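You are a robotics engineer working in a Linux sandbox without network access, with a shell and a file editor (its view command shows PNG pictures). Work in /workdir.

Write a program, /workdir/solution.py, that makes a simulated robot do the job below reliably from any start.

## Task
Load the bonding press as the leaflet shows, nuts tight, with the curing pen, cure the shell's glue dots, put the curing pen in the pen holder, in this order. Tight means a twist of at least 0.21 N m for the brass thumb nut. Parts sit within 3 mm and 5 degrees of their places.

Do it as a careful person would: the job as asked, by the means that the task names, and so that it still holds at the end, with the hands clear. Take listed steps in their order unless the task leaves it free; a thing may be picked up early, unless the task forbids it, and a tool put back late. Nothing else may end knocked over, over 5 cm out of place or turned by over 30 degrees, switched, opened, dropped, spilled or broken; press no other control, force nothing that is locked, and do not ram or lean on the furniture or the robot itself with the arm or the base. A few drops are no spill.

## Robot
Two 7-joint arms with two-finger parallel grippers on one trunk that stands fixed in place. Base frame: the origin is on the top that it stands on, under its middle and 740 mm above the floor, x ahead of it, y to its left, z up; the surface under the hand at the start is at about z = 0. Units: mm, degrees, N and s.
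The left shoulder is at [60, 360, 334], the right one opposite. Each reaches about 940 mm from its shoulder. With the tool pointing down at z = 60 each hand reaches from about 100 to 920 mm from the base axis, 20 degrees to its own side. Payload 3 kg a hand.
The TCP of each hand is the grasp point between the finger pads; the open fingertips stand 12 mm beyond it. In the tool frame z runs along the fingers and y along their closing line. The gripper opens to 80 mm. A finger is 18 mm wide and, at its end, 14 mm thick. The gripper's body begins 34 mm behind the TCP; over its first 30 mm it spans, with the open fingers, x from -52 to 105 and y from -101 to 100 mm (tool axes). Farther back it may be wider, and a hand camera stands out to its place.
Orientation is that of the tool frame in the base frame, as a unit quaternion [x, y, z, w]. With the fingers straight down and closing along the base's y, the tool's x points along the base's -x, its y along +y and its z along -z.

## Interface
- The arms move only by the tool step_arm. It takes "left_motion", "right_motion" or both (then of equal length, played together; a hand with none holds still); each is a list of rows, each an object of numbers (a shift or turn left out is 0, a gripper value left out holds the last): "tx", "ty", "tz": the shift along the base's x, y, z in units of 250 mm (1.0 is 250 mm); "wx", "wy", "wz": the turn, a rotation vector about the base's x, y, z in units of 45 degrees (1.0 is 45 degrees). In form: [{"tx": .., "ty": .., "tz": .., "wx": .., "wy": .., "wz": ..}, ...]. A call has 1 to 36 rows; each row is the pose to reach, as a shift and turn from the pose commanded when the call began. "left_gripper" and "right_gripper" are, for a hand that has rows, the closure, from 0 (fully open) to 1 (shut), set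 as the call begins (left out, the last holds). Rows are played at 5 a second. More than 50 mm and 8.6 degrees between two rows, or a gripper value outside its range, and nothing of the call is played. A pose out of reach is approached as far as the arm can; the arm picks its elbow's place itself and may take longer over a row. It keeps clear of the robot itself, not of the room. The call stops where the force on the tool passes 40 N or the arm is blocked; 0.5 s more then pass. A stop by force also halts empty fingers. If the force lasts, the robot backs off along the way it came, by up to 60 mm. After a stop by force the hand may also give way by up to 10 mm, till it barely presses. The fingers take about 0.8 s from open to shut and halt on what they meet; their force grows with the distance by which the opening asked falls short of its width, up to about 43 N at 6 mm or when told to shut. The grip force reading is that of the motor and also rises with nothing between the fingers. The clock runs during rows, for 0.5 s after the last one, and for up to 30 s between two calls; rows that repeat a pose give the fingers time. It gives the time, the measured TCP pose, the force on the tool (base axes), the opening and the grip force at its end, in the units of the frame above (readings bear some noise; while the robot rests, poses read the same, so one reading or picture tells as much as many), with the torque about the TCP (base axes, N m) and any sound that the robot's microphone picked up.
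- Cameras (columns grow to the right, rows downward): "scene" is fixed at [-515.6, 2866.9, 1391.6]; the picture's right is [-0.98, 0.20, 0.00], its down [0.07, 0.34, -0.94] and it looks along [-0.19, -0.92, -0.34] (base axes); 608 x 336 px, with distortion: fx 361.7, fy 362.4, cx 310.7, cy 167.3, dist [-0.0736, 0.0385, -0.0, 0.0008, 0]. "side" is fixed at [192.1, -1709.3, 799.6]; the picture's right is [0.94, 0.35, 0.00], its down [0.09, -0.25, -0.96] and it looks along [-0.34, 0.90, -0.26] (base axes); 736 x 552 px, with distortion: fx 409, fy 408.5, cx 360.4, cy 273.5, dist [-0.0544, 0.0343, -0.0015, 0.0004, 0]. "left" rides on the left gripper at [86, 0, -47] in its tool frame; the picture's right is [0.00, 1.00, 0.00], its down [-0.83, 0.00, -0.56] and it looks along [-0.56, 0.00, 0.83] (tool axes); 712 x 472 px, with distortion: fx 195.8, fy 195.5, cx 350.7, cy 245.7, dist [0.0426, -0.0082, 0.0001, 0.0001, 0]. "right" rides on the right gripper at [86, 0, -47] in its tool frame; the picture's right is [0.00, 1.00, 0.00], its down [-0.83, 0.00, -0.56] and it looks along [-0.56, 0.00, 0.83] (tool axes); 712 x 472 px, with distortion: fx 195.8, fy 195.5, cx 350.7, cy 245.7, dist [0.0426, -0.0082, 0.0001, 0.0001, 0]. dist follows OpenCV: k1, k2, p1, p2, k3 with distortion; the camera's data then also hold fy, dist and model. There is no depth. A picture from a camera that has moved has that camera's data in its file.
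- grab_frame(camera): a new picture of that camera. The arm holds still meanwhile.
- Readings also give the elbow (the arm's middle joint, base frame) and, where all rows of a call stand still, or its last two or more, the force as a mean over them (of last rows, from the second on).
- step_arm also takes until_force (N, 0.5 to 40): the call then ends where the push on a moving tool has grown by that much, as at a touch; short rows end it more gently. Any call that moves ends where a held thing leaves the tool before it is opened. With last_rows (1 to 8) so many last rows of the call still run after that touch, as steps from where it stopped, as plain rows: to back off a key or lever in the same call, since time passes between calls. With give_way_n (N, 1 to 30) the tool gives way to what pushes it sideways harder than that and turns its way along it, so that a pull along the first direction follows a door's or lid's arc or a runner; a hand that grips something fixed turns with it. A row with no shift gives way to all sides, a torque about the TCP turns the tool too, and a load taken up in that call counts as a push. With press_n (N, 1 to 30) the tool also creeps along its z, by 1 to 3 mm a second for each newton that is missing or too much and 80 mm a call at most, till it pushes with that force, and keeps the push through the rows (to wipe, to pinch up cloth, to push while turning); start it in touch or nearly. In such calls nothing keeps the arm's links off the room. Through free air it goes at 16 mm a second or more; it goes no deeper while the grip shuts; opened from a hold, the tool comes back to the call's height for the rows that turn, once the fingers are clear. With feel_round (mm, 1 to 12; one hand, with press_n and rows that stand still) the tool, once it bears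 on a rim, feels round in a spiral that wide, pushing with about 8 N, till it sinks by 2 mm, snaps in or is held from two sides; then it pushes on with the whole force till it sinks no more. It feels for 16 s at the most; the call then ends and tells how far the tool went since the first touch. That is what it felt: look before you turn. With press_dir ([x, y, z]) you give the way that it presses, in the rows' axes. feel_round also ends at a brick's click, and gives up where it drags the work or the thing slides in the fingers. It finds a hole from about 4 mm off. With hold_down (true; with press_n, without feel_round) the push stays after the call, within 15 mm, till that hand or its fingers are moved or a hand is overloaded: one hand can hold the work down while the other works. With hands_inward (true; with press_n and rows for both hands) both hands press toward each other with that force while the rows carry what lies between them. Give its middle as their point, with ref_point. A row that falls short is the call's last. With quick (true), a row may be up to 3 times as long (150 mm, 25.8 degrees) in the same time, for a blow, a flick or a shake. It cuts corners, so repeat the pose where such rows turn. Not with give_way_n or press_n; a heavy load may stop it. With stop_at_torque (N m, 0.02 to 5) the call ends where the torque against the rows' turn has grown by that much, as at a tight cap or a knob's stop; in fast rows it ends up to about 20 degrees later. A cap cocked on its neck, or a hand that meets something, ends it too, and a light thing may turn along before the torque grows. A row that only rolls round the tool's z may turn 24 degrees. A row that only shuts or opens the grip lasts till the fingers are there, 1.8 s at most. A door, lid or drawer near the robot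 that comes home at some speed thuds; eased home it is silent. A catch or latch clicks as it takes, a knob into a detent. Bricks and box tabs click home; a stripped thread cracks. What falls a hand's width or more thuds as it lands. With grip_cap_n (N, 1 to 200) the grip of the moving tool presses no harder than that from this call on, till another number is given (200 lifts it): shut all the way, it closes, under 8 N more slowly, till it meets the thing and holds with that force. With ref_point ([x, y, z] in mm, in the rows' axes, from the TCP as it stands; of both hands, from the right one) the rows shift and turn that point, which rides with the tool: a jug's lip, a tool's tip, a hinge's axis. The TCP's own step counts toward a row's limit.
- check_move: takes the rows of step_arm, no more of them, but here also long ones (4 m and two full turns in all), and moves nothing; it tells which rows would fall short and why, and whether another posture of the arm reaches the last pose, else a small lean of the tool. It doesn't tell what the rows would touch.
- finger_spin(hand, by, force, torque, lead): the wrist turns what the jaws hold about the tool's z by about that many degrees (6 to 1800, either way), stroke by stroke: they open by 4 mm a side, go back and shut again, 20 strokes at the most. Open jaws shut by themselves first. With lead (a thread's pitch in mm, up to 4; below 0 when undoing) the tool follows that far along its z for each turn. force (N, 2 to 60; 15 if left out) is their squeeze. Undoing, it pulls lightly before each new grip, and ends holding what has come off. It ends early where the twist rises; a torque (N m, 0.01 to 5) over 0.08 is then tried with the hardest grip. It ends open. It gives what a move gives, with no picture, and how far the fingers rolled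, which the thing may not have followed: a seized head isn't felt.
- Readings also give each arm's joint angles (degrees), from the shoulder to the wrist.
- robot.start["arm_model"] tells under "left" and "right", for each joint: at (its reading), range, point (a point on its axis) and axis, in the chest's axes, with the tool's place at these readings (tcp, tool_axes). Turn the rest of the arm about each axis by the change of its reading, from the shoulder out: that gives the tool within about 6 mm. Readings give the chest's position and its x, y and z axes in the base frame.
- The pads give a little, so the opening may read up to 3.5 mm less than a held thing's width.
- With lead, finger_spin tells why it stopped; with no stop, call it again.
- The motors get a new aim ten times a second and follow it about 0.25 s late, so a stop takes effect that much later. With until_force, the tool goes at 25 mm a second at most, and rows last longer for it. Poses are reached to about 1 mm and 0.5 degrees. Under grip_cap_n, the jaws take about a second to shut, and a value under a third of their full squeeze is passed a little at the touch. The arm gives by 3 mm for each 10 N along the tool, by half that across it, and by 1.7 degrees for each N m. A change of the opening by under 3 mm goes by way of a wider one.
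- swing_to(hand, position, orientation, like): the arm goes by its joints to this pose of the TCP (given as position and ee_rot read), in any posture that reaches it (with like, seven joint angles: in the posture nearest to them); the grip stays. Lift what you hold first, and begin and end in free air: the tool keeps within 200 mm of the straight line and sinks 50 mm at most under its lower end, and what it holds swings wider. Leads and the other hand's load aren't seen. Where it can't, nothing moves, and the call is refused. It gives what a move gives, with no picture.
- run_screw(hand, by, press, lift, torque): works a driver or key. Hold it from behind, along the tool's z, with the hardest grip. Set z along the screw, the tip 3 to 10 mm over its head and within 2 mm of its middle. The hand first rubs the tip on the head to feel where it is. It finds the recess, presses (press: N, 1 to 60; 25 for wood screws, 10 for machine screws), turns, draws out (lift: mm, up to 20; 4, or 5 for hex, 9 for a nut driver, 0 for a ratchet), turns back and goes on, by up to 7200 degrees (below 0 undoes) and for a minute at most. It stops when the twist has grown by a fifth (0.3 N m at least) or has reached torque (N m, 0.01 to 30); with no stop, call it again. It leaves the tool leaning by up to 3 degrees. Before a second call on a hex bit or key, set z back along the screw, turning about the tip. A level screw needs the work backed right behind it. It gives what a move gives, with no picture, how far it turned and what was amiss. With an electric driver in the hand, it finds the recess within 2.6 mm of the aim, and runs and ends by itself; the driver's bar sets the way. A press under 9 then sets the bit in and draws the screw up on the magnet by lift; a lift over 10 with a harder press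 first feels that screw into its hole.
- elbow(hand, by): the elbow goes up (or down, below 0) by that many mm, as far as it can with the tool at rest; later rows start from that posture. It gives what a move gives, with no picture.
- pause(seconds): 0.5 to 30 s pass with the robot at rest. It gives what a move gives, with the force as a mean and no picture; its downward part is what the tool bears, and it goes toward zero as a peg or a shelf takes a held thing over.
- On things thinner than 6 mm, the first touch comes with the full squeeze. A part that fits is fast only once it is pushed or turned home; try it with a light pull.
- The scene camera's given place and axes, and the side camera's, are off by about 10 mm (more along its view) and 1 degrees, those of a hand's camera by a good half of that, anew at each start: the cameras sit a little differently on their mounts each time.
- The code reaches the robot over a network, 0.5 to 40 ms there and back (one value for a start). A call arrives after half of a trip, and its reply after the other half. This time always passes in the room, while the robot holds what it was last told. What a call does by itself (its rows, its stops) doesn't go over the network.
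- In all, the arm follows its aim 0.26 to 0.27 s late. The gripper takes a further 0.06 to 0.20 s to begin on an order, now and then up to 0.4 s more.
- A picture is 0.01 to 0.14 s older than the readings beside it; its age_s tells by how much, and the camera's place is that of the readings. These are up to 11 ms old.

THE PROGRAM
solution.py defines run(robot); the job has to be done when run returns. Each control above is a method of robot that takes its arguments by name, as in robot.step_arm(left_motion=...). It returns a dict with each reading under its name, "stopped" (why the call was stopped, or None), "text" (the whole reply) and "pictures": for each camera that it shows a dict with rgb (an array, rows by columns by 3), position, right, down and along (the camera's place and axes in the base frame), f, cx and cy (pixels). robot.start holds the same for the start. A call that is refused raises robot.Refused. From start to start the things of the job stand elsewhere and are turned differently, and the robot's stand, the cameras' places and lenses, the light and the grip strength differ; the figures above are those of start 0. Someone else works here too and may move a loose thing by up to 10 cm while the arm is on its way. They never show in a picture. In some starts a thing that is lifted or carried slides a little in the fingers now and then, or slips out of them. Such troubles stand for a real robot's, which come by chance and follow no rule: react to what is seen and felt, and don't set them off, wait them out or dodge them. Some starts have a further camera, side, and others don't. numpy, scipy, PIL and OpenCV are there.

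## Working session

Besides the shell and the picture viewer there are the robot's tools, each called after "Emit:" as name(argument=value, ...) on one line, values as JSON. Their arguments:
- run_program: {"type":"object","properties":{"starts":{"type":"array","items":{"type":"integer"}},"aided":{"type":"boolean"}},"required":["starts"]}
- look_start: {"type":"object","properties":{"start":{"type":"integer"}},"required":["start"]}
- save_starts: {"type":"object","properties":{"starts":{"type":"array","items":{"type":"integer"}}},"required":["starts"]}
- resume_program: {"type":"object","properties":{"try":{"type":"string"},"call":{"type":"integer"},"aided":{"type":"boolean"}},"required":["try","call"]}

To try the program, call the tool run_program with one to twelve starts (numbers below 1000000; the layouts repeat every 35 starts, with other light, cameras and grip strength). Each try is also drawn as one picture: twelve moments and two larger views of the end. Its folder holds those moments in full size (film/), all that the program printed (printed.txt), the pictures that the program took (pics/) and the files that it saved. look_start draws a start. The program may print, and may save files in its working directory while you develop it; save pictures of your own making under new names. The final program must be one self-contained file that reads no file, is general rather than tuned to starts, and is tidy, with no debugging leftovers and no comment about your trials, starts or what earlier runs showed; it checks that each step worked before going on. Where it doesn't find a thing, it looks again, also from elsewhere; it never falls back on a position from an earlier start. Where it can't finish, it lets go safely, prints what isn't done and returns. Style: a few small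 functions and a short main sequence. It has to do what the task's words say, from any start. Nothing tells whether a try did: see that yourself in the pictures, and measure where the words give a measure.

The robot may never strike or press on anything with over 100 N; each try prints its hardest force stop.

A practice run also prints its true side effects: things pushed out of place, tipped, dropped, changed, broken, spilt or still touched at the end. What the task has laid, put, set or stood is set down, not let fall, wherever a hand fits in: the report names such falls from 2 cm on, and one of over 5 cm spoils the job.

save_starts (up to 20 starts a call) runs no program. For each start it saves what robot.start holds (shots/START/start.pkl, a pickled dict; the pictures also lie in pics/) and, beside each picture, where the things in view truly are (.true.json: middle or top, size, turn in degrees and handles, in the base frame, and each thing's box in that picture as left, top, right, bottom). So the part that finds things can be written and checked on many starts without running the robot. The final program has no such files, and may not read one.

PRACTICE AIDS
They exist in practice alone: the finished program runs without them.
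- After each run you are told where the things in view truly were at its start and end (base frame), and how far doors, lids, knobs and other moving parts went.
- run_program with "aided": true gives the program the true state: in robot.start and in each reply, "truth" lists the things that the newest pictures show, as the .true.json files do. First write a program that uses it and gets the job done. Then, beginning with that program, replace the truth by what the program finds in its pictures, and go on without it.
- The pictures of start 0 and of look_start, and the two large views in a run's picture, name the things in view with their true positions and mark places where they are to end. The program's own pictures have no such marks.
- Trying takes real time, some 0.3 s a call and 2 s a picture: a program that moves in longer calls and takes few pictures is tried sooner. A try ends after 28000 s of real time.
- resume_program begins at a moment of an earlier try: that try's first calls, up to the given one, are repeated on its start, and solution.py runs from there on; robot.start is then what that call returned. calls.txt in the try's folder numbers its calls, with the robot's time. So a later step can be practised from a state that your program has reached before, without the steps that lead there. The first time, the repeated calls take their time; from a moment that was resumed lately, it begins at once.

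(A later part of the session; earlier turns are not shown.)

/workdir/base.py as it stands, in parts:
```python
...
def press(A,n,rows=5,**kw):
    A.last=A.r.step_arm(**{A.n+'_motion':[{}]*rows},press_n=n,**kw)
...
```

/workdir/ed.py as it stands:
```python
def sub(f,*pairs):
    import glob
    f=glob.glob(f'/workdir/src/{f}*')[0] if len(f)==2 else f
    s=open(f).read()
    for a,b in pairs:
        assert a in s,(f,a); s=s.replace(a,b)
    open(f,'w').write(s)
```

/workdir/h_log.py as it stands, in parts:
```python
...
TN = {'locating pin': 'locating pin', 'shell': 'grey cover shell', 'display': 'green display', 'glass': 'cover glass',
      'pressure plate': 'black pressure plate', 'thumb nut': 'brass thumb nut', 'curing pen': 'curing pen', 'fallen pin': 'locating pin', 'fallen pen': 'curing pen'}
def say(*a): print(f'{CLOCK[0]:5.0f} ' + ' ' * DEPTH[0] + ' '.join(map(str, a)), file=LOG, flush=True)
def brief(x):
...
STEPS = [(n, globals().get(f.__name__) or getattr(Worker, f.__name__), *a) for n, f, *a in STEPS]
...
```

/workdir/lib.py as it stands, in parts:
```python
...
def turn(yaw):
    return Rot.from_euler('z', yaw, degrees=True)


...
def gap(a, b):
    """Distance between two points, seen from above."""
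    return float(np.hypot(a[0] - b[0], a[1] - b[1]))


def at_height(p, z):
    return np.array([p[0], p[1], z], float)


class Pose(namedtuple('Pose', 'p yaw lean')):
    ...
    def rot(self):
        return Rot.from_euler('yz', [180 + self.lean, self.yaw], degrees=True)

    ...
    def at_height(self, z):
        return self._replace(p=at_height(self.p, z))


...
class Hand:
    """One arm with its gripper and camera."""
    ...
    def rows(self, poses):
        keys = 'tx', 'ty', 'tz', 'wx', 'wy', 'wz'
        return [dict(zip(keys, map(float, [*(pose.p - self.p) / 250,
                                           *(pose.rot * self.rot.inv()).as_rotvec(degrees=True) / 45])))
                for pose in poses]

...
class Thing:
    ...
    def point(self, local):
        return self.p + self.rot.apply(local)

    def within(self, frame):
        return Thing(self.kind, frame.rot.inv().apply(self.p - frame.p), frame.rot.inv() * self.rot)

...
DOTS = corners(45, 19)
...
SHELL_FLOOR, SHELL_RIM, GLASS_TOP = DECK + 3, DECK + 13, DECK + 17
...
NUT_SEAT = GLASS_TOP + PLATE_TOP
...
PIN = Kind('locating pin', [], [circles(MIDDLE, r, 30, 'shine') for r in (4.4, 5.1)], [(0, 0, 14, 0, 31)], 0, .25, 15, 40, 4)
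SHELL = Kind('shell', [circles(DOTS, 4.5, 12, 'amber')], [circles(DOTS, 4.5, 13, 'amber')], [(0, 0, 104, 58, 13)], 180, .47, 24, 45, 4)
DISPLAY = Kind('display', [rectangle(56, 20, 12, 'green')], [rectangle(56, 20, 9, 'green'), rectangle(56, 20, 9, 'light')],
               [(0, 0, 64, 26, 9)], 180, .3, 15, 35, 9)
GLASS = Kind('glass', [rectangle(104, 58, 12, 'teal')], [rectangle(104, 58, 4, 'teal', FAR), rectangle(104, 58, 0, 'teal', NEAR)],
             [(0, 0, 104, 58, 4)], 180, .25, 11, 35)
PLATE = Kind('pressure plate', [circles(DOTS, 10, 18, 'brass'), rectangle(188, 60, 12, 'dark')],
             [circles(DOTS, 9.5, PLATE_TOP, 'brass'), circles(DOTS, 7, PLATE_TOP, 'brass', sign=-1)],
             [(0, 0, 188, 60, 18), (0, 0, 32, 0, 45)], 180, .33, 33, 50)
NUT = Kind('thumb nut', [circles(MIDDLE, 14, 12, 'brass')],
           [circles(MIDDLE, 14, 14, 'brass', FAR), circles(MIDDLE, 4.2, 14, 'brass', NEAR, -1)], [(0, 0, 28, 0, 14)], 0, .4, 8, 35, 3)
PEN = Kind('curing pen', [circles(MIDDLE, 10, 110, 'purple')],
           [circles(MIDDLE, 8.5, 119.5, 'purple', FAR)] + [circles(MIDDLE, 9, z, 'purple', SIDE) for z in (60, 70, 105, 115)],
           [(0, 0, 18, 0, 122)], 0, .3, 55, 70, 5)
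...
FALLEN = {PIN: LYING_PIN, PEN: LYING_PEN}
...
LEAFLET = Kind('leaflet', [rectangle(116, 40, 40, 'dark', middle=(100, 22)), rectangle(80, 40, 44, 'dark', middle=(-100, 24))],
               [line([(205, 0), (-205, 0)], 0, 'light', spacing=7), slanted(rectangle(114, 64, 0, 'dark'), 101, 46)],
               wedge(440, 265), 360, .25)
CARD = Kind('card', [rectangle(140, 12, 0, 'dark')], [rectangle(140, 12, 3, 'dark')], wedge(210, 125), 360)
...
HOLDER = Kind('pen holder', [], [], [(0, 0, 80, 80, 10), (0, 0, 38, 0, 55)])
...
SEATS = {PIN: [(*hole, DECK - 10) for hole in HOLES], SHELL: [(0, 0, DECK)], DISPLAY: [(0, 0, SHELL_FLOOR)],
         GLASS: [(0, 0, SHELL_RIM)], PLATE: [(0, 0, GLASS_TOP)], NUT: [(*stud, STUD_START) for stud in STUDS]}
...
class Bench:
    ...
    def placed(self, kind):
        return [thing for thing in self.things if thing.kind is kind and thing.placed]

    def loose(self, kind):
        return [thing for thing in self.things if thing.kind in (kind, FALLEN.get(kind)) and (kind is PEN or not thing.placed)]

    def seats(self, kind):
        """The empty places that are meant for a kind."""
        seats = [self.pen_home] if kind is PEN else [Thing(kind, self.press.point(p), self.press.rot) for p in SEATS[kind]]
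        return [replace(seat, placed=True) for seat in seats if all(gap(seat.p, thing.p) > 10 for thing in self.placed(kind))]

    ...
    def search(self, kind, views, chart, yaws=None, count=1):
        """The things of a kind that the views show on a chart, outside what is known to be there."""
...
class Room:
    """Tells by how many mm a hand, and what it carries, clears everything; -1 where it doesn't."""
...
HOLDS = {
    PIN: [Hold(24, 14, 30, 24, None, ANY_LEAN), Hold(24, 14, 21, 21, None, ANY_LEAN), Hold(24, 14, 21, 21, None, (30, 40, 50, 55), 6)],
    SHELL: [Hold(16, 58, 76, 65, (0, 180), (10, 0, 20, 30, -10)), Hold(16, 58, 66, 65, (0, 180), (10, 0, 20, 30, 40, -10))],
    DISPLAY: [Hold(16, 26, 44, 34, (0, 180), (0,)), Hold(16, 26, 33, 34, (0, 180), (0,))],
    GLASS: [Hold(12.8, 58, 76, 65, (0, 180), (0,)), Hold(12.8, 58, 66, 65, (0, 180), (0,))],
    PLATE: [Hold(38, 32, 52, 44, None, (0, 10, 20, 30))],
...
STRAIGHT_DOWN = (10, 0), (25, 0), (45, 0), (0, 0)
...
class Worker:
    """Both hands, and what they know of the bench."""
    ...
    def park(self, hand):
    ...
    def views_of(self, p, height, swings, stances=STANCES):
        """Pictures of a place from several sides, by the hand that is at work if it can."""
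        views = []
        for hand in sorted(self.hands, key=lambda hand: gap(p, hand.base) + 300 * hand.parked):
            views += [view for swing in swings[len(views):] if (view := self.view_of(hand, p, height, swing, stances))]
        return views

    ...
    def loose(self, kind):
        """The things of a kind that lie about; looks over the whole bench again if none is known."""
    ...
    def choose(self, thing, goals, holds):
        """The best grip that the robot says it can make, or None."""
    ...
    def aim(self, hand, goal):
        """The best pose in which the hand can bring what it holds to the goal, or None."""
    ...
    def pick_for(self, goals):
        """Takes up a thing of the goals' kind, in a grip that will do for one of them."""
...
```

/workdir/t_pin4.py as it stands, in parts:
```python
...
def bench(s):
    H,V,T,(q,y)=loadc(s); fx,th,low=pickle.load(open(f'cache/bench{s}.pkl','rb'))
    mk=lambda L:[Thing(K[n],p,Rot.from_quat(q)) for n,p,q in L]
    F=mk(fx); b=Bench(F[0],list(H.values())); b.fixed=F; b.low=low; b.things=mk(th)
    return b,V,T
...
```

```bash
cd /workdir && cat src/p6_job.py h_log.py; cat lg; cat mk.py; cat dev.py
```

```text
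# ---------------------------------------------------------------- the job

def place(worker, hand, seat):
    """Sets a held thing into its place and looks whether it sits there. A flat part that is a little off is pushed home."""
    worker.set_down(hand, seat)
    if sits_in(measure_at(seat, [hand.look()]), seat):
        return
    for _ in range(4):
        thing = replace(measure_at(seat, worker.views_of(seat.p, 170, (0, 60, -60))), placed=True)
        if sits_in(thing, seat):
            return
        shift = at_height(seat.p - thing.p, 0) + heading(bearing(seat.p - thing.p))
        if not (seat.kind.period and thing.score > seat.kind.sure / 2 and worker.slide(thing, shift)):
            break
    worker.find_again(seat)
    raise Trouble(f'the {seat.kind.name} does not sit in its place')


def load(worker, kind):
    while seats := worker.bench.seats(kind):
        grip = worker.pick_for(seats)
        place(worker, grip.hand, grip.goal)


def spin(worker, hand, nut, by, **limit):
    """Turns the nut that is between the fingers, lets go and sees how far down it is. Tells what stopped it, if anything."""
    hand.call(hand.robot.finger_spin, hand=hand.name, by=min(by, 1260), lead=PITCH, force=SPIN_GRIP, **limit)
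    stopped = hand.stopped or ''
    worker.let_go(hand, hand.width)
    hand.unwind()
    places = [at_height(nut.p, z) for z in (NUT_SEAT, 102, STUD_START)]
    p, _, score = best_fit(NUT.edges, places, [nut.rot], [hand.look()], RISE, 1.)
    if score < NUT.sure / 2:
        p, _, score = best_fit(NUT.edges, places, [nut.rot], worker.views_of(nut.p, 130, (0, 70), STANCES[::-1]), RISE, 1.)
    if score < NUT.sure / 2:
        worker.find_again(nut)
        raise Trouble('a thumb nut is not on its stud')
    nut.p = p
    return stopped


def turn_nut(worker, nut, by, **limit):
    """Takes hold of a nut on its stud and turns it."""
    grip = worker.choose(nut, [nut], HOLDS[NUT])
    if not grip:
        raise GiveUp('no hand can get at a thumb nut')
    worker.fly(grip.hand, grip.take.shifted(40 * UP), grip.hold.wide)
    if not worker.close_on(grip.hand, grip.take, grip.hold):
        raise Trouble('the fingers did not get hold of a thumb nut')
    return spin(worker, grip.hand, nut, by, **limit)


def start_nuts(worker):
    while seats := worker.bench.seats(NUT):
        grip = worker.pick_for(seats)
        worker.carry(grip.hand, grip.goal)
        worker.bench.things.append(grip.goal)
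        spin(worker, grip.hand, grip.goal, 1080)


def tighten_nuts(worker):
    """Runs both nuts down to just above the plate, so that it stays level, and then tightens them in turn."""
    start_nuts(worker)
    first, second = worker.bench.placed(NUT)
    for nut in second, first:
        for _ in range(3):
            if nut.p[2] < NUT_SEAT + 1 or turn_nut(worker, nut, (nut.p[2] - NUT_SEAT - .3) / PITCH * 360):
                break
    for nut in first, second, first:
        if not any('torque asked for' in turn_nut(worker, nut, 900, torque=TWIST) for _ in range(4)):
            raise GiveUp('a thumb nut does not get tight')
    if max(first.p[2], second.p[2]) > NUT_SEAT + 4:
        raise GiveUp('a thumb nut is stuck above the plate')


def note_dots(worker):
    """Takes a picture of each glue dot through its ring in the plate."""
    for dot in DOTS:
        views = worker.views_of(worker.bench.press.point([*dot, SHELL_RIM]), 125, (0,), STRAIGHT_DOWN)
        if not views:
            raise Trouble('a glue dot is not in sight')
        worker.amber[dot] = views[0]


def is_pale(worker, dot):
    """Tells whether a dot looks less red than it did from the same place before."""
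    before = worker.amber[dot]
    points = Chart(worker.bench.press.point([*dot, SHELL_RIM]), (2.5, 2.5), .25).points(0)
    colours = [view.sample(view.rgb, points).mean((0, 1)) for view in (before, worker.look_from(before.hand, before.pose))]
    change = np.log(colours[1] / colours[0]) @ [-1, .5, .5]
    is_pale.info = change, colours
    return change > .012


def shine_on(worker, hand, spot):
    """Holds the pen's tip over a glue dot."""
    worker.bring_over(hand, spot)
    worker.check_hold(hand)
    pose = pose_for(hand.held, spot, hand.pose.yaw)
    hand.follow([pose], speed=8, until_force=4)
    hand.settle(pose)
    hand.call(worker.robot.pause, seconds=4.5)
    hand.follow([pose.shifted(35 * UP)], speed=15)


def cure(worker):
    """Cures the dots, puts the pen back and looks at them; those that are still amber get another go."""
    for _ in range(3):
        load(worker, PEN)
        spots = [Thing(PEN, worker.bench.press.point([*dot, NUT_SEAT + 10]), turn(0)) for dot in worker.amber]
        hand = worker.pick_for(spots[:1]).hand
        for spot in spots:
            shine_on(worker, hand, spot)
        place(worker, hand, worker.bench.seats(PEN)[0])
        worker.amber = {dot: view for dot, view in worker.amber.items() if not is_pale(worker, dot)}
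        if not worker.amber:
            return
    raise GiveUp('a glue dot still looks amber')


STEPS = [('finding the press and the parts', Worker.get_bearings),
         *((f'loading the {kind.name}' + 's' * (kind is PIN), load, kind) for kind in (PIN, SHELL, DISPLAY, GLASS, PLATE)),
         ('tightening the nuts', tighten_nuts),
         ('looking at the glue dots', note_dots),
         ('curing the glue dots and putting the pen back', cure)]


def retry(worker, step, *arguments):
    for _ in range(10):
        try:
            worker.recover()
            return step(worker, *arguments)
        except Trouble as trouble:
            print('Trying again:', trouble)
    raise GiveUp('it kept going wrong')


def run(robot):
    worker = Worker(robot)
    for number, (_, *step) in enumerate(STEPS):
        try:
            retry(worker, *step)
        except GiveUp as reason:
            print(f'Stopped, since {reason}. Not done:', ', '.join(name for name, *_ in STEPS[number:]))
            break
    worker.finish()
# ---- development log
import re, time, pickle, traceback
np.set_printoptions(precision=1, suppress=True, linewidth=200)
LOG = open('log.txt', 'w'); DEPTH = [0]; TRUTH = []; PICS = []; T0 = time.time(); CLOCK = [0]; AIDED = [0]
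TN = {'locating pin': 'locating pin', 'shell': 'grey cover shell', 'display': 'green display', 'glass': 'cover glass',
      'pressure plate': 'black pressure plate', 'thumb nut': 'brass thumb nut', 'curing pen': 'curing pen', 'fallen pin': 'locating pin', 'fallen pen': 'curing pen'}
def say(*a): print(f'{CLOCK[0]:5.0f} ' + ' ' * DEPTH[0] + ' '.join(map(str, a)), file=LOG, flush=True)
def brief(x):
    if isinstance(x, Pose): return f'({x.p[0]:.1f},{x.p[1]:.1f},{x.p[2]:.1f} y{wrap(x.yaw):.0f} l{x.lean:.0f})'
    if isinstance(x, Thing): return f'<{x.kind.name.split()[-1]} {x.p}' + (f' y{x.yaw:.1f}' if x.kind.period else '') + (f' t{x.tilt:.1f}' if x.tilt > .3 else '') + (f' s{x.score:.2f} m{x.mark:.2f}>' if x.score else '>')
    if isinstance(x, Grip): return f'[{x.hand.name[0]} w{x.hold.wide} {brief(x.take)}->{brief(x.put)}]'
    if isinstance(x, (Hand, Kind)): return x.name
    if isinstance(x, (Worker, Bench, Room, Chart, Hold)): return ''
    if isinstance(x, View): return f'#{x.number}'
    if isinstance(x, (float, np.floating)): return f'{x:.2f}'
    if isinstance(x, Rot): return ''
    if isinstance(x, np.ndarray): return str(x)
    if isinstance(x, (list, tuple)): return '[' + ' '.join(brief(y) for y in x[:1 if x and isinstance(x[0], Thing) and not x[0].score else 6]) + ']'
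    return str(x)
def truth_of(kind, p):
    ts = [t for t in TRUTH if t['name'] == TN.get(kind.name)]
    if not ts: return ''
    t = min(ts, key=lambda t: np.linalg.norm(np.array(t['centre']) - p))
    return f"TRUE{t['centre']} y{t['yaw']} t{t['tilt']} z{t['foot_top_z']}"
def traced(owner, name, after=None):
    f = getattr(owner, name) if owner else globals()[name]
    def g(*a, **k):
        say(name, *filter(None, map(brief, a))); DEPTH[0] += 1
        try: r = f(*a, **k)
        except (Trouble, GiveUp) as e: say('!!', name, e); raise
        finally: DEPTH[0] -= 1
        note = after(r, *a) if after else ''
        if r is not None or note: say(' ->', brief(r) if r is not None else '', note)
        return r
    setattr(owner, name, g) if owner else globals().__setitem__(name, g)
_look = Hand.look
def look(h):
    r = h.robot.grab_frame(camera=h.name); v = View(r['pictures'][h.name], h); v.number = len(PICS); TRUTH[:] = r.get('truth', [])
    p = dict(v.picture); p['rgb'] = cv2.imencode('.png', p['rgb'])[1]
    PICS.append((h.name, p, tuple(h.pose), h.rot.as_quat(), h.width, list(TRUTH), (h.held.kind.name, h.held.p, h.held.rot.as_quat()) if h.held else None))
    return v
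Hand.look = look
_read = Hand.read
def read(h, reply):
    _read(h, reply); CLOCK[0] = reply['clock']
    if 'fingers rolled' in reply: say('SPUN', brief(h.pose), 'rolled', reply['fingers rolled'], 'strokes', reply.get('strokes'), reply[h.name + '_joint angles'], reply[h.name + '_torque'], reply.get('sound', ''))
    for l in reply['text'].split('\n'):
        if re.match('sound|heard|microphone', l): say('SOUND', l[:100])
    far = [l[:200] for l in reply['text'].split('\n') if 'out of reach' in l]
    if h.stopped or far: say('STOP', h.name[0], brief(h.pose), 'F', reply[h.name + '_wrist_force'], re.sub(r'stopped in row |\(\w+ hand\)|the force on the tool changed.*|; the comm.*', '', h.stopped or '')[:120], *far, reply[h.name + '_joint angles'] if far else '')
Hand.read = read
def mid(h): return h.p + h.rot.apply(h.held.point([0, 0, max(s[4] for s in h.held.kind.solids) / 2]))
traced(Worker, 'recheck', lambda r, w, t, v: brief(t) + truth_of(t.kind, t.p))
traced(Worker, 'take', lambda r, w, g: f'width {g.hand.width}')
traced(Worker, 'check_hold', lambda r, w, h: f'#{len(PICS)-1} w{h.width} held {h.held.p} centre {mid(h)} ' + truth_of(h.held.kind, h.p))
traced(Worker, 'lower', lambda r, w, h, *a: brief(h.pose) + f" F{h.reply[h.name + '_wrist_force']}")
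traced(Worker, 'get_bearings', lambda r, w: '\n'.join(map(brief, w.bench.fixed[:1] + w.bench.fixed[5:] + w.bench.things)) + str([h.mount for h in w.hands]) + str(calibrate.info))
for n in ('choose', 'slide', 'find_near', 'survey', 'put_back'): traced(Worker, n)
traced(Bench, 'search')
traced(None, 'measure_at', lambda r, g, v: f'off {r.p - g.p} ' + truth_of(g.kind, g.p))
traced(None, 'spin', lambda r, w, h, g, *a: brief(g) + truth_of(g.kind, g.p) + f' j7 {h.joints[6]}')
traced(None, 'is_pale', lambda r, *a: f'{is_pale.info[0]:.3f} {is_pale.info[1]}')
traced(Hand, 'swing_to')
for n in ('load', 'cure'): traced(None, n)
STEPS = [(n, globals().get(f.__name__) or getattr(Worker, f.__name__), *a) for n, f, *a in STEPS]
_W = Worker.__init__
def W(w, robot): _W(w, robot); globals()['WORKER'] = w
Worker.__init__ = W
_run = run
def run(robot):
    AIDED[0] = 'truth' in robot.start
    import cProfile, pstats
    prof = cProfile.Profile()
    try: prof.runcall(_run, robot)
    except Exception: say(traceback.format_exc()); print(traceback.format_exc()[-600:])
    if AIDED[0] and 'probe' in globals():
        try: probe(WORKER)
        except Exception: say(traceback.format_exc())
    pstats.Stats(prof, stream=open('prof.txt', 'w')).sort_stats('cumtime').print_stats(45)
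    say('END', round(time.time() - T0))
    pickle.dump((PICS, {h.name: (h.mount, h.white) for h in WORKER.hands}), open('pics.pkl', 'wb'))
#!/bin/bash
# lg run [from-pattern] [width]
grep -v "^ *[0-9]* *search\|check_hold \(left\|right\)$\| take \[\| recheck <\| measure_at <\| lower \(left\|right\)\|STATE\| measure_nut " runs/$1*/log.txt | sed -n "/${2:-.}/,\$p" | sed 's/locating //; s/: it sank and bears again.*/ sank/' | cut -c1-${3:-170}
import sys,glob
# mk.py [harness]  -> lib.py (all parts) and solution.py (parts + harness)
text='\n\n'.join(open(f).read() for f in sorted(glob.glob('src/p*.py')))
open('lib.py','w').write(text)
for h in sys.argv[1:]: text+='\n\n'+open(h).read()
open('solution.py','w').write(text)
import pickle,glob,time,sys,os
from lib import *
np.set_printoptions(precision=2,suppress=True,linewidth=160)
def mkhands(s=0):
    class Rb: pass
    rb=Rb(); rb.start=pickle.load(open(f'shots/{s%35}/start.pkl','rb'))
    return {n:Hand(rb,n) for n in ('left','right')}
def load(s,run='01[67]'):
    log,truth=pickle.load(open(glob.glob(f'runs/{run}_start{s}/log.pkl')[0],'rb')); H=mkhands(s); out=[]
    for tag,n,p,pose,w in log:
        p=dict(p); p['rgb']=cv2.imdecode(p['rgb'],1); H[n].pose=Pose(*pose); H[n].width=w; H[n].p=H[n].pose.p
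        H[n].rot=Rot.from_matrix(np.array([p['right'],p['down'],p['along']]).T@np.array([[0,1,0],[-.8277,0,-.5611],[-.5611,0,.8277]]))
        v=View(p,H[n]); v.tool=H[n].pose; v.tag=tag; out.append(v)
    return H,out,truth
def save(n,im): cv2.imwrite('v/'+n+'.png',np.ascontiguousarray(np.clip(im,0,255).astype(np.uint8)[...,::-1] if im.ndim==3 else np.clip(im,0,255).astype(np.uint8)))
def ortho(v,c,z,hx,hy,res,im=None):
    a,b=np.meshgrid(np.arange(-hx,hx+1e-6,res),np.arange(-hy,hy+1e-6,res),indexing='ij')
    uv=v.pixels(np.stack([c[0]+a,c[1]+b,z+0*a],-1)).astype(np.float32)
    return cv2.remap(v.rgb if im is None else im,uv[...,0],uv[...,1],cv2.INTER_CUBIC)
def tile(ims,n):
    ims=list(ims)
    while len(ims)%n: ims.append(ims[0]*0)
    return np.vstack([np.hstack(ims[i:i+n]) for i in range(0,len(ims),n)])
STARTS=[0,1,2,3,4,5,6,7,8,9,10,11,12,13,33]

def loadc(s):
    H,V,T=load(s); q,y,c=pickle.load(open('cal.pkl','rb'))[s]
    for n in H: H[n].mount,H[n].white=c[n]
    return H,V,T,(q,y)
def tof(T,v): 
    ts=[t for t in T if t['name']==v.tag]; return min(ts,key=lambda t:gap(t['centre'],v.tool.p))
STARTS.remove(12)

def runpics(run):
    d=glob.glob(f'runs/{run}*')[0] if not os.path.isdir(f'runs/{run}') else f'runs/{run}'
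    P,cal=pickle.load(open(d+'/pics.pkl','rb')); s=int(d.split('start')[1]); H=mkhands(0); out=[]
    for n in H: H[n].mount,H[n].white=cal[n]
    for n,p,pose,q,w,T,held in P:
        p=dict(p); p['rgb']=cv2.imdecode(p['rgb'],1); h=H[n]; h.pose=Pose(*pose); h.p=h.pose.p; h.rot=Rot.from_quat(q); h.width=w
        v=View(p,h); v.tool=h.pose; v.T=T; v.held=held; v.trot=h.rot; v.number=len(out); out.append(v)
    return H,out
def zoom(v,p,half=40,k=4):
    u=v.pixels(np.array(p,float)).round().astype(int)
    im=cv2.copyMakeBorder(v.rgb,half,half,half,half,cv2.BORDER_CONSTANT); u=np.clip(u,0,[v.rgb.shape[1]-1,v.rgb.shape[0]-1])
    return cv2.resize(im[u[1]:u[1]+2*half,u[0]:u[0]+2*half],None,fx=k,fy=k,interpolation=cv2.INTER_CUBIC)

KINDS={k.name:k for k in (PIN,SHELL,DISPLAY,GLASS,PLATE,NUT,PEN)}
TN = {'locating pin': 'locating pin', 'shell': 'grey cover shell', 'display': 'green display', 'glass': 'cover glass',
      'pressure plate': 'black pressure plate', 'thumb nut': 'brass thumb nut', 'curing pen': 'curing pen'}
def true_near(v,kind,p):
    ts=[t for t in v.T if t['name']==TN[kind.name]]
    return min(ts,key=lambda t:np.linalg.norm(np.array(t['centre'])-p)) if ts else None
```

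View /workdir/v/a.png

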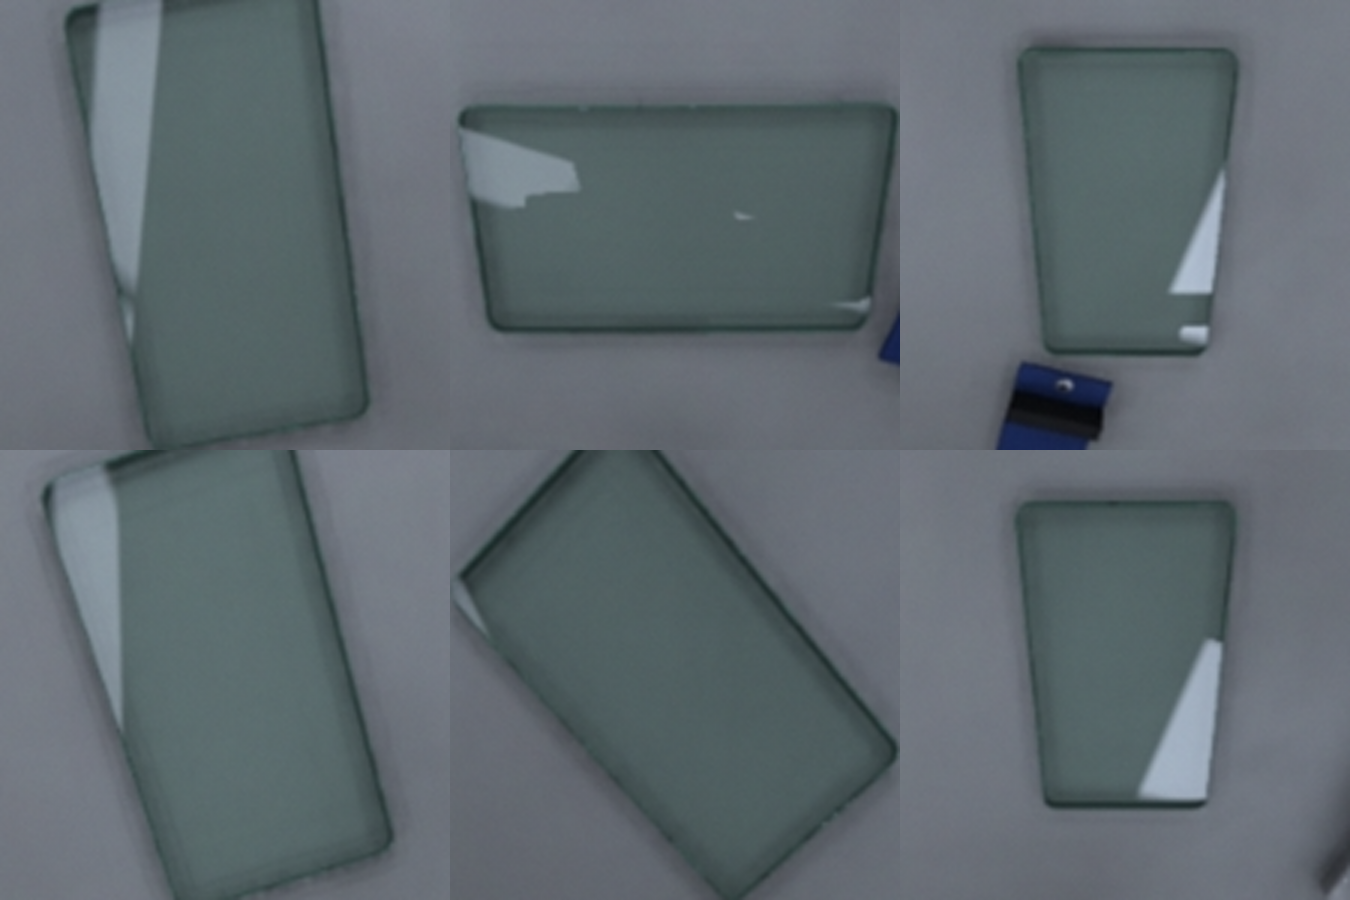

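View /workdir/start0/pics/000_left.png

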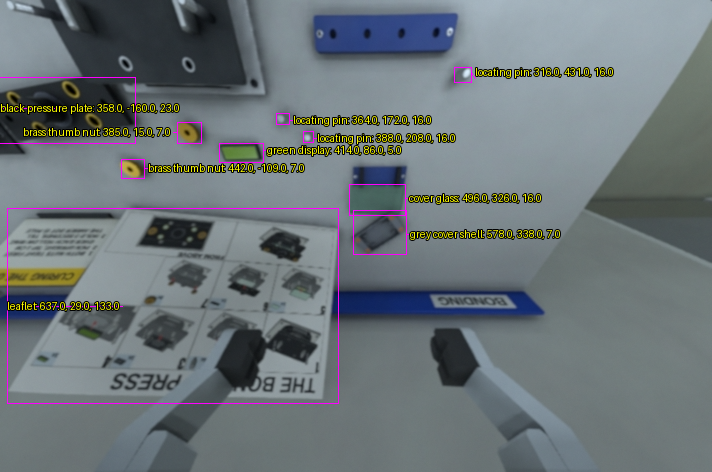

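```bash
cd /workdir && cat ed.py && python -u - <<'E'
from ed import sub
sub('p3',("""    def note_racks(self, views, chart):""",
'''    def spot(self, kind, views, charts, count=1):
        """The things of a kind, upright or fallen, that the views show best."""
        found, best = [thing for shape, chart in product(filter(None, (kind, FALLEN.get(kind))), charts)
                       for thing in self.search(shape, views, chart, count=count)], []
        for thing in sorted(found, key=lambda thing: -thing.score - .2 * (thing.kind is not kind)):
            if all(gap(thing.p, other.p) > (13 if thing.kind is other.kind else 20) for other in best):
                best.append(thing)
        return best[:count]

    def note_racks(self, views, chart):'''),
("""            self.things += self.search(kind, views, self.top, count=len(SEATS[kind]))
        found = Counter(thing.kind for thing in self.fixed + self.things)
        return all(found[kind] == len(SEATS[kind]) for kind in SEATS) and all(found[kind] for kind in (LEAFLET, CARD, PEN))""",
"""            self.things += self.spot(kind, views, [self.top], len(SEATS[kind]))
        return (all(len(self.loose(kind)) == len(SEATS[kind]) for kind in SEATS)
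                and {LEAFLET, CARD, HOLDER} <= {thing.kind for thing in self.fixed})"""))
sub('p5',("""        shapes = filter(None, (kind, FALLEN.get(kind)))
        if found := [thing for shape, chart in product(shapes, charts) for thing in self.bench.search(shape, views, chart)]:
            thing = max(found, key=lambda thing: thing.score + .2 * (thing.kind is not kind))
""","""        for thing in self.bench.spot(kind, views, charts):
"""))
E
cat > h_dry.py <<'E'
# ---- dry planning after the survey
def state(w):
    b = w.bench; f = lambda t: (t.kind.name, t.p, t.rot.as_quat(), t.score, t.placed)
    return dict(fixed=[f(t) for t in b.fixed], things=[f(t) for t in b.things], low=cv2.imencode('.png', np.uint8(b.low))[1], pen=f(b.pen_home), model=w.robot.start['arm_model'], chest=w.robot.start['chest position'], start={k: v for k, v in w.robot.start.items() if k != 'pictures'})
CHECKS = []
def dry(w):
    b = w.bench; pickle.dump(state(w), open('state.pkl', 'wb'))
    for h in w.hands:
        if not h.parked: w.park(h)
    nop = lambda *a, **k: True
    Hand.follow = Hand.step = Hand.settle = Hand.look = Worker.fly = Worker.recheck = nop
    def allows(w, hand, poses):
        poses = poses if len(poses) <= 36 else [poses[int(k)] for k in np.linspace(0, len(poses) - 1, 36)]
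        try: text = w.robot.check_move(**{hand.name + '_motion': hand.rows(poses)})['text']
        except w.robot.Refused as e: text = 'REFUSED ' + str(e)
        ok = 'every row is in reach' in text
        CHECKS.append((hand.name, hand.joints, [tuple(p) for p in poses], text))
        return ok
    Worker.allows = allows
    def take(w, g): b.things.remove(g.thing); g.hand.held = g.thing.within(g.take); g.hand.grip = g
    def set_down(w, h, goal): b.things.append(goal); h.held = None
    def find_again(w, t, shift=0): t.p = at_height(t.p + shift / .7, 0); t.rot = turn(t.yaw)
    Worker.take, Worker.set_down, Worker.find_again = take, set_down, find_again
    notes = []
    _bo = Worker.bring_out
    def bo(w, t, goals): notes.append('out:' + t.kind.name.split()[-1]); return _bo(w, t, goals)
    Worker.bring_out = bo
    for kind in PIN, SHELL, DISPLAY, GLASS, PLATE, NUT:
        while seats := b.seats(kind):
            try:
                g = w.pick_for(seats); set_down(w, g.hand, g.goal)
                m = Room(b, [g.goal])(g.take, g.hold.wide)
                if m < 2: notes.append(f'tight:{kind.name.split()[-1]}')
            except (GiveUp, Trouble, AttributeError) as e:
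                if b.loose(kind):
                    t = min(b.loose(kind), key=lambda thing: (thing.kind is kind, gap(thing.p, b.press.p))); b.things.remove(t); notes.append('FAIL ' + brief(t))
                else: notes.append('MISSING ' + kind.name)
                b.things.append(seats[0])
    for nut in b.placed(NUT):
        if not w.choose(nut, [nut], HOLDS[NUT]): notes.append('FAIL turn')
    for dot in DOTS:
        if not w.views_of(b.press.point([*dot, SHELL_RIM]), 125, (0,), STRAIGHT_DOWN): notes.append('FAIL dot view')
    spots = [Thing(PEN, b.press.point([*dot, NUT_SEAT + 10]), turn(0)) for dot in DOTS]
    try:
        h = w.pick_for(spots[:1]).hand
        for s in spots + b.seats(PEN):
            if not w.aim(h, s): notes.append('FAIL pen aim')
    except GiveUp: notes.append('FAIL pen')
    for h in w.hands: h.held = None
    print(*notes, len(CHECKS)); say(*notes)
    pickle.dump(CHECKS, open('checks.pkl', 'wb'))
    PICS.append  # keep
STEPS[1:] = [('dry', dry)]
E
python mk.py h_log.py h_dry.py && cat t_sv.py | head -40; ls runs | tail -5
```

```text
def sub(f,*pairs):
    import glob
    f=glob.glob(f'/workdir/src/{f}*')[0] if len(f)==2 else f
    s=open(f).read()
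    for a,b in pairs:
        assert a in s,(f,a); s=s.replace(a,b)
    open(f,'w').write(s)
from dev import *
import lib
def one(s):
    H,V,T,(q,y)=loadc(s); V=[v for v in V if v.tag=='survey']
    b=Bench(Thing(PRESS,q,turn(y)),list(H.values())); b.take_stock(V)
    tp=[t['centre'] for t in T if t['name']=='locating pin']
    L=[t for t in b.fixed if t.kind is LEAFLET][0]; print([t.p.round() for t in b.fixed if t.kind is CARD],end=' '); print(s,f'leaflet {L.mark:.2f}/{L.score:.2f} off',round(gap(L.point([0,94,0]),[t for t in T if t['name']=='leaflet'][0]['centre'])),' '.join(f"{t.kind.name[-4:]}{t.mark:.2f}/{t.score:.2f}" for t in b.things if t.kind is not PIN))
    print('   ',' '.join(f"T{t.mark:.2f}/{t.score:.2f}" if min(gap(t.p,c) for c in tp)<4 else f"f{t.mark:.2f}/{t.score:.2f}@{t.p[:2].round()}" for t in b.log),
      'MISSED',[c for c in tp if min(gap(t.p,c) for t in b.log)>4],flush=True)
    b.things=[t for t in b.things if t.kind is not PIN]
    pickle.dump(([(t.kind.name,t.p,t.rot.as_quat()) for t in b.fixed],[(t.kind.name,t.p,t.rot.as_quat()) for t in b.things],b.low),open(f'cache/bench{s}.pkl','wb'))
for s in map(int,sys.argv[1:]) if sys.argv[1:] else STARTS: one(s)
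028_start5
029_start11
029_start32
029_start4
029_start5
```

```bash
cd /workdir && python -u - <<'E'
from ed import sub
sub('h_dry.py',("    notes = []\n","""    notes = []
    for t in b.things:
        ts = [x for P in PICS for x in P[5] if x['name'] == TN[t.kind.name]]
        if ts:
            x = min(ts, key=lambda x: gap(x['centre'], t.p))
            if gap(x['centre'], t.p) > 3 or (x['tilt'] > 45) != (t.kind in FALLEN.values()): notes.append(f"WRONG {brief(t)} {x['centre']} t{x['tilt']}")
            elif t.kind in FALLEN.values(): notes.append('lying')
"""),("    PICS.append  # keep\n",""))
E
python mk.py h_log.py h_dry.py && python -c "import solution"; rm -f log.txt
```

```text
(no output)
```

Emit:
run_program(starts=[4,32,15,16,18,19,20,21,22,23,24,25], aided=true)

```text
start 4: the simulator could not run this start; take another

start 32: the simulator could not run this start; take another

start 15: the program ran to its end; ended at 253 s after 126 calls; force stops 0; side effects: none; picture: runs/030_start15/film.png
truly, at the start (base frame, mm): locating pin middle [408.0, 350.0, 16.0], turned -73.0 degrees; locating pin middle [393.0, 116.0, 16.0], turned 10.0 degrees; locating pin middle [461.0, 62.0, 16.0], turned 35.0 degrees; grey cover shell middle [428.0, -12.0, 7.0], turned -1.0 degrees; green display middle [182.0, 228.0, 5.0], turned -41.0 degrees; cover glass middle [422.0, 203.0, 11.0], turned -91.0 degrees; black pressure plate middle [307.0, -260.0, 23.0], turned 146.0 degrees; brass thumb nut middle [454.0, -285.0, 7.0], turned 36.0 degrees; brass thumb nut middle [486.0, -207.0, 7.0], turned -95.0 degrees; curing pen middle [390.0, -420.0, 67.0], turned -90.0 degrees; pen holder top [390.0, -420.0, 6.0], turned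 -90.0 degrees; leaflet middle [634.0, -41.0, 133.0], turned -92.0 degrees
truly, at the end (base frame, mm): locating pin middle [408.0, 350.0, 16.0], turned -73.0 degrees; locating pin middle [393.0, 116.0, 16.0], turned 10.0 degrees; locating pin middle [461.0, 62.0, 16.0], turned 35.0 degrees; locating pin middle [175.0, 69.0, 16.0], turned -160.0 degrees; grey cover shell middle [428.0, -12.0, 7.0], turned -1.0 degrees; green display middle [182.0, 228.0, 5.0], turned -41.0 degrees; cover glass middle [422.0, 203.0, 11.0], turned -91.0 degrees; black pressure plate middle [307.0, -260.0, 23.0], turned 146.0 degrees; brass thumb nut middle [454.0, -285.0, 7.0], turned 36.0 degrees; brass thumb nut middle [486.0, -207.0, 7.0], turned -95.0 degrees; curing pen middle [390.0, -420.0, 67.0], turned -90.0 degrees; pen holder top [390.0, -420.0, 6.0], turned -90.0 degrees
out:display out:glass 67

start 16: the simulator could not run this start; take another

start 18: the program ran to its end; ended at 287 s after 152 calls; force stops 0; side effects: none; picture: runs/030_start18/film.png
truly, at the start (base frame, mm): locating pin middle [525.0, 379.0, 16.0], turned -33.0 degrees; locating pin middle [374.0, -29.0, 16.0], turned 33.0 degrees; locating pin middle [442.0, 27.0, 16.0], turned 12.0 degrees; grey cover shell middle [376.0, 227.0, 7.0], turned -60.0 degrees; green display middle [219.0, 186.0, 5.0], turned 31.0 degrees; cover glass middle [461.0, 265.0, 12.0], turned -72.0 degrees; black pressure plate middle [317.0, -220.0, 23.0], turned -158.0 degrees; brass thumb nut middle [372.0, -79.0, 7.0], turned -151.0 degrees; curing pen middle [390.0, -320.0, 67.0], turned -90.0 degrees; pen holder top [390.0, -320.0, 6.0], turned -90.0 degrees; leaflet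 middle [624.0, 73.0, 133.0], turned -92.0 degrees
truly, at the end (base frame, mm): locating pin middle [374.0, -29.0, 16.0], turned 33.0 degrees; locating pin middle [122.0, 235.0, 16.0], turned -46.0 degrees; locating pin middle [442.0, 27.0, 16.0], turned 12.0 degrees; grey cover shell middle [376.0, 227.0, 7.0], turned -60.0 degrees; green display middle [219.0, 186.0, 5.0], turned 31.0 degrees; cover glass middle [461.0, 265.0, 12.0], turned -72.0 degrees; black pressure plate middle [317.0, -220.0, 23.0], turned -158.0 degrees; brass thumb nut middle [157.0, -76.0, 7.0], turned -137.0 degrees; brass thumb nut middle [372.0, -79.0, 7.0], turned -151.0 degrees; curing pen middle [390.0, -320.0, 67.0], turned -90.0 degrees; pen holder top [390.0, -320.0, 6.0], turned -90.0 degrees
tight:pin out:display FAIL <display [219.1 186.    0. ] y31.0 s0.59 m0.74> out:glass 93

start 19: the program did not end by itself; ended at 83 s after 59 calls; force stops 0; side effects: none; picture: runs/030_start19/film.png
truly, at the start (base frame, mm): locating pin middle [552.0, 130.0, 16.0], turned 111.0 degrees; locating pin middle [188.0, -303.0, 16.0], turned -25.0 degrees; grey cover shell middle [348.0, -130.0, 7.0], turned 102.0 degrees; cover glass middle [386.0, 183.0, 16.0], turned -112.0 degrees; black pressure plate middle [252.0, -413.0, 23.0], turned -92.0 degrees; brass thumb nut middle [271.0, -284.0, 7.0], turned 8.0 degrees; brass thumb nut middle [406.0, -323.0, 7.0], turned 173.0 degrees; curing pen middle [340.0, -470.0, 67.0], turned -90.0 degrees; pen holder top [340.0, -470.0, 6.0], turned -90.0 degrees; leaflet middle [559.0, -137.0, 133.0], turned -91.0 degrees
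truly, at the end (base frame, mm): locating pin middle [160.0, 189.0, 16.0], turned 76.0 degrees; locating pin middle [214.0, 13.0, 16.0], turned 145.0 degrees; locating pin middle [188.0, -303.0, 16.0], turned -25.0 degrees; grey cover shell middle [348.0, -130.0, 7.0], turned 102.0 degrees; green display middle [36.0, 197.0, 5.0], turned -9.0 degrees; cover glass middle [386.0, 183.0, 16.0], turned -112.0 degrees; black pressure plate middle [252.0, -413.0, 23.0], turned -92.0 degrees; brass thumb nut middle [271.0, -284.0, 7.0], turned 8.0 degrees; brass thumb nut middle [406.0, -323.0, 7.0], turned 173.0 degrees; curing pen middle [340.0, -470.0, 67.0], turned -90.0 degrees; pen holder top [340.0, -470.0, 6.0], turned -90.0 degrees; leaflet middle [559.0, -137.0, 133.0], turned -91.0 degrees

start 20: the program ran to its end; ended at 308 s after 188 calls; force stops 0; side effects: none; picture: runs/030_start20/film.png
truly, at the start (base frame, mm): grey cover shell middle [508.0, 311.0, 7.0], turned 10.0 degrees; green display middle [357.0, 408.0, 5.0], turned 151.0 degrees; cover glass middle [429.0, 294.0, 16.0], turned -84.0 degrees; black pressure plate middle [206.0, -206.0, 23.0], turned -164.0 degrees; brass thumb nut middle [385.0, -140.0, 7.0], turned 121.0 degrees; curing pen middle [340.0, -370.0, 67.0], turned -90.0 degrees; pen holder top [340.0, -370.0, 6.0], turned -90.0 degrees; leaflet middle [575.0, -31.0, 133.0], turned -96.0 degrees
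truly, at the end (base frame, mm): locating pin middle [326.0, 126.0, 16.0], turned -39.0 degrees; locating pin middle [295.0, -29.0, 16.0], turned -116.0 degrees; locating pin middle [221.0, 145.0, 16.0], turned 81.0 degrees; locating pin middle [330.0, 167.0, 16.0], turned -18.0 degrees; grey cover shell middle [508.0, 311.0, 7.0], turned 10.0 degrees; green display middle [357.0, 408.0, 5.0], turned 151.0 degrees; cover glass middle [429.0, 294.0, 16.0], turned -84.0 degrees; black pressure plate middle [206.0, -206.0, 23.0], turned -164.0 degrees; brass thumb nut middle [243.0, -307.0, 7.0], turned 25.0 degrees; brass thumb nut middle [385.0, -140.0, 7.0], turned 121.0 degrees; curing pen middle [340.0, -370.0, 67.0], turned -90.0 degrees; pen holder top [340.0, -370.0, 6.0], turned -90.0 degrees
out:display out:nut 129

start 21: the simulator could not run this start; take another

start 22: the simulator could not run this start; take another

start 23: the simulator could not run this start; take another

start 24: the simulator could not run this start; take another

start 25: the program did not end by itself; ended at 130 s after 59 calls; force stops 0; side effects: none; picture: runs/030_start25/film.png
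truly, at the start (base frame, mm): locating pin middle [371.0, 336.0, 16.0], turned 169.0 degrees; locating pin middle [219.0, 461.0, 16.0], turned -35.0 degrees; grey cover shell middle [452.0, 103.0, 7.0], turned -99.0 degrees; green display middle [374.0, 517.0, 5.0], turned 113.0 degrees; cover glass middle [471.0, 425.0, 16.0], turned -90.0 degrees; black pressure plate middle [216.0, -214.0, 23.0], turned -13.0 degrees; brass thumb nut middle [366.0, -117.0, 7.0], turned 121.0 degrees; brass thumb nut middle [470.0, -20.0, 7.0], turned 156.0 degrees; curing pen middle [390.0, -220.0, 67.0], turned -90.0 degrees; pen holder top [390.0, -220.0, 6.0], turned -90.0 degrees; leaflet middle [625.0, 179.0, 133.0], turned -93.0 degrees
truly, at the end (base frame, mm): locating pin middle [97.0, 213.0, 16.0], turned -40.0 degrees; locating pin middle [85.0, 155.0, 16.0], turned -63.0 degrees; locating pin middle [371.0, 336.0, 16.0], turned 169.0 degrees; locating pin middle [219.0, 461.0, 16.0], turned -35.0 degrees; grey cover shell middle [452.0, 103.0, 7.0], turned -99.0 degrees; green display middle [374.0, 517.0, 5.0], turned 113.0 degrees; cover glass middle [471.0, 425.0, 16.0], turned -90.0 degrees; black pressure plate middle [216.0, -214.0, 23.0], turned -13.0 degrees; brass thumb nut middle [366.0, -117.0, 7.0], turned 121.0 degrees; brass thumb nut middle [470.0, -20.0, 7.0], turned 156.0 degrees; curing pen middle [390.0, -220.0, 67.0], turned -90.0 degrees; pen holder top [390.0, -220.0, 6.0], turned -90.0 degrees; leaflet middle [625.0, 179.0, 133.0], turned -93.0 degrees; throttle plate middle [290.0, -920.0, 6.0], turned -90.0 degrees; green valve middle [385.0, -920.0, 24.0], turned -90.0 degrees; throttle plate middle [290.0, -975.0, 6.0], turned -90.0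 degrees
```

```bash
cd /workdir; free -m; nproc; cat /sys/fs/cgroup/memory.max /sys/fs/cgroup/memory.peak /sys/fs/cgroup/memory.events 2>/dev/null; ls runs/030*; for s in 19 25; do echo == $s; tail -3 runs/030_start$s/printed.txt; tail -3 runs/030_start$s/log.txt; tail -2 runs/030_start$s/calls.txt; done; head -30 runs/030_start15/prof.txt | cut -c1-150
```

```text
               total        used        free      shared  buff/cache   available
Mem:            3987         343        3663          13         208        3643
Swap:              0           0           0
2
runs/030_start15:
calls.txt
checks.pkl
film
film.png
log.txt
pics
pics.pkl
printed.txt
prof.txt
solution.py
state.pkl

runs/030_start16:
log.txt
pics
printed.txt
solution.py

runs/030_start18:
calls.txt
checks.pkl
film
film.png
log.txt
pics
pics.pkl
printed.txt
prof.txt
solution.py
state.pkl

runs/030_start19:
calls.txt
film
film.png
log.txt
pics
printed.txt
solution.py

runs/030_start20:
calls.txt
checks.pkl
film
film.png
log.txt
pics
pics.pkl
printed.txt
prof.txt
solution.py
state.pkl

runs/030_start21:
log.txt
pics
printed.txt
solution.py

runs/030_start22:
log.txt
pics
printed.txt
solution.py

runs/030_start23:
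log.txt
pics
printed.txt
solution.py

runs/030_start24:
log.txt
pics
printed.txt
solution.py

runs/030_start25:
calls.txt
film
film.png
log.txt
pics
printed.txt
solution.py

runs/030_start32:
log.txt
pics
printed.txt
solution.py

runs/030_start4:
log.txt
pics
printed.txt
solution.py
== 19
   83  search curing pen [#0 #1 #2 #3 #4 #5]
   83   -> [<pen [ 340.  -470.3    0. ] s0.67 m0.60>] 
   83  search pressure plate [#0 #1 #2 #3 #4 #5]
58 83.4 s step_arm
59 83.4 s grab_frame
== 25
  129  search curing pen [#0 #1 #2 #3 #4 #5]
  129   -> [<pen [ 390.5 -220.3    0. ] s0.69 m0.61>] 
  129  search pressure plate [#0 #1 #2 #3 #4 #5]
58 129.3 s step_arm
59 130.2 s grab_frame
         3615103 function calls (3453145 primitive calls) in 1028.368 seconds

   Ordered by: cumulative time
   List reduced from 674 to 45 due to restriction <45>

   ncalls  tottime  percall  cumtime  percall filename:lineno(function)
        1    0.000    0.000 1028.789 1028.789 solution.py:1492(run)
        2    0.000    0.000 1028.788  514.394 solution.py:1482(retry)
    28/17    0.003    0.000 1002.607   58.977 solution.py:1529(g)
        1    0.002    0.002  881.448  881.448 solution.py:1075(get_bearings)
       26   16.274    0.626  649.138   24.967 solution.py:1041(look_from)
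       12    0.002    0.000  631.248   52.604 solution.py:1046(view_of)
       22    2.467    0.112  554.107   25.187 solution.py:1026(fly)
       30  278.583    9.286  337.275   11.243 solution.py:173(error)
     1383  249.518    0.180  249.518    0.180 {built-in method select.select}
       28    0.512    0.018  234.891    8.389 solution.py:151(follow)
       29    1.425    0.049  234.182    8.075 solution.py:146(step)
       29    0.459    0.016  232.756    8.026 solution.py:140(call)
        1    0.000    0.000  189.702  189.702 solution.py:754(take_stock)
       10    0.129    0.013  182.340   18.234 solution.py:710(search)
        6    0.000    0.000  166.380   27.730 solution.py:736(spot)
      122    0.086    0.001  164.607    1.349 solution.py:442(match)
      240    1.184    0.005  158.149    0.659 solution.py:410(draw)
    10326    9.310    0.001  147.935    0.014 solution.py:233(pixels)
        1    0.002    0.002  147.335  147.335 solution.py:1591(dry)
       31    1.977    0.064  141.385    4.561 solution.py:1546(read)
       31   81.979    2.644  133.914    4.320 solution.py:93(read)
```

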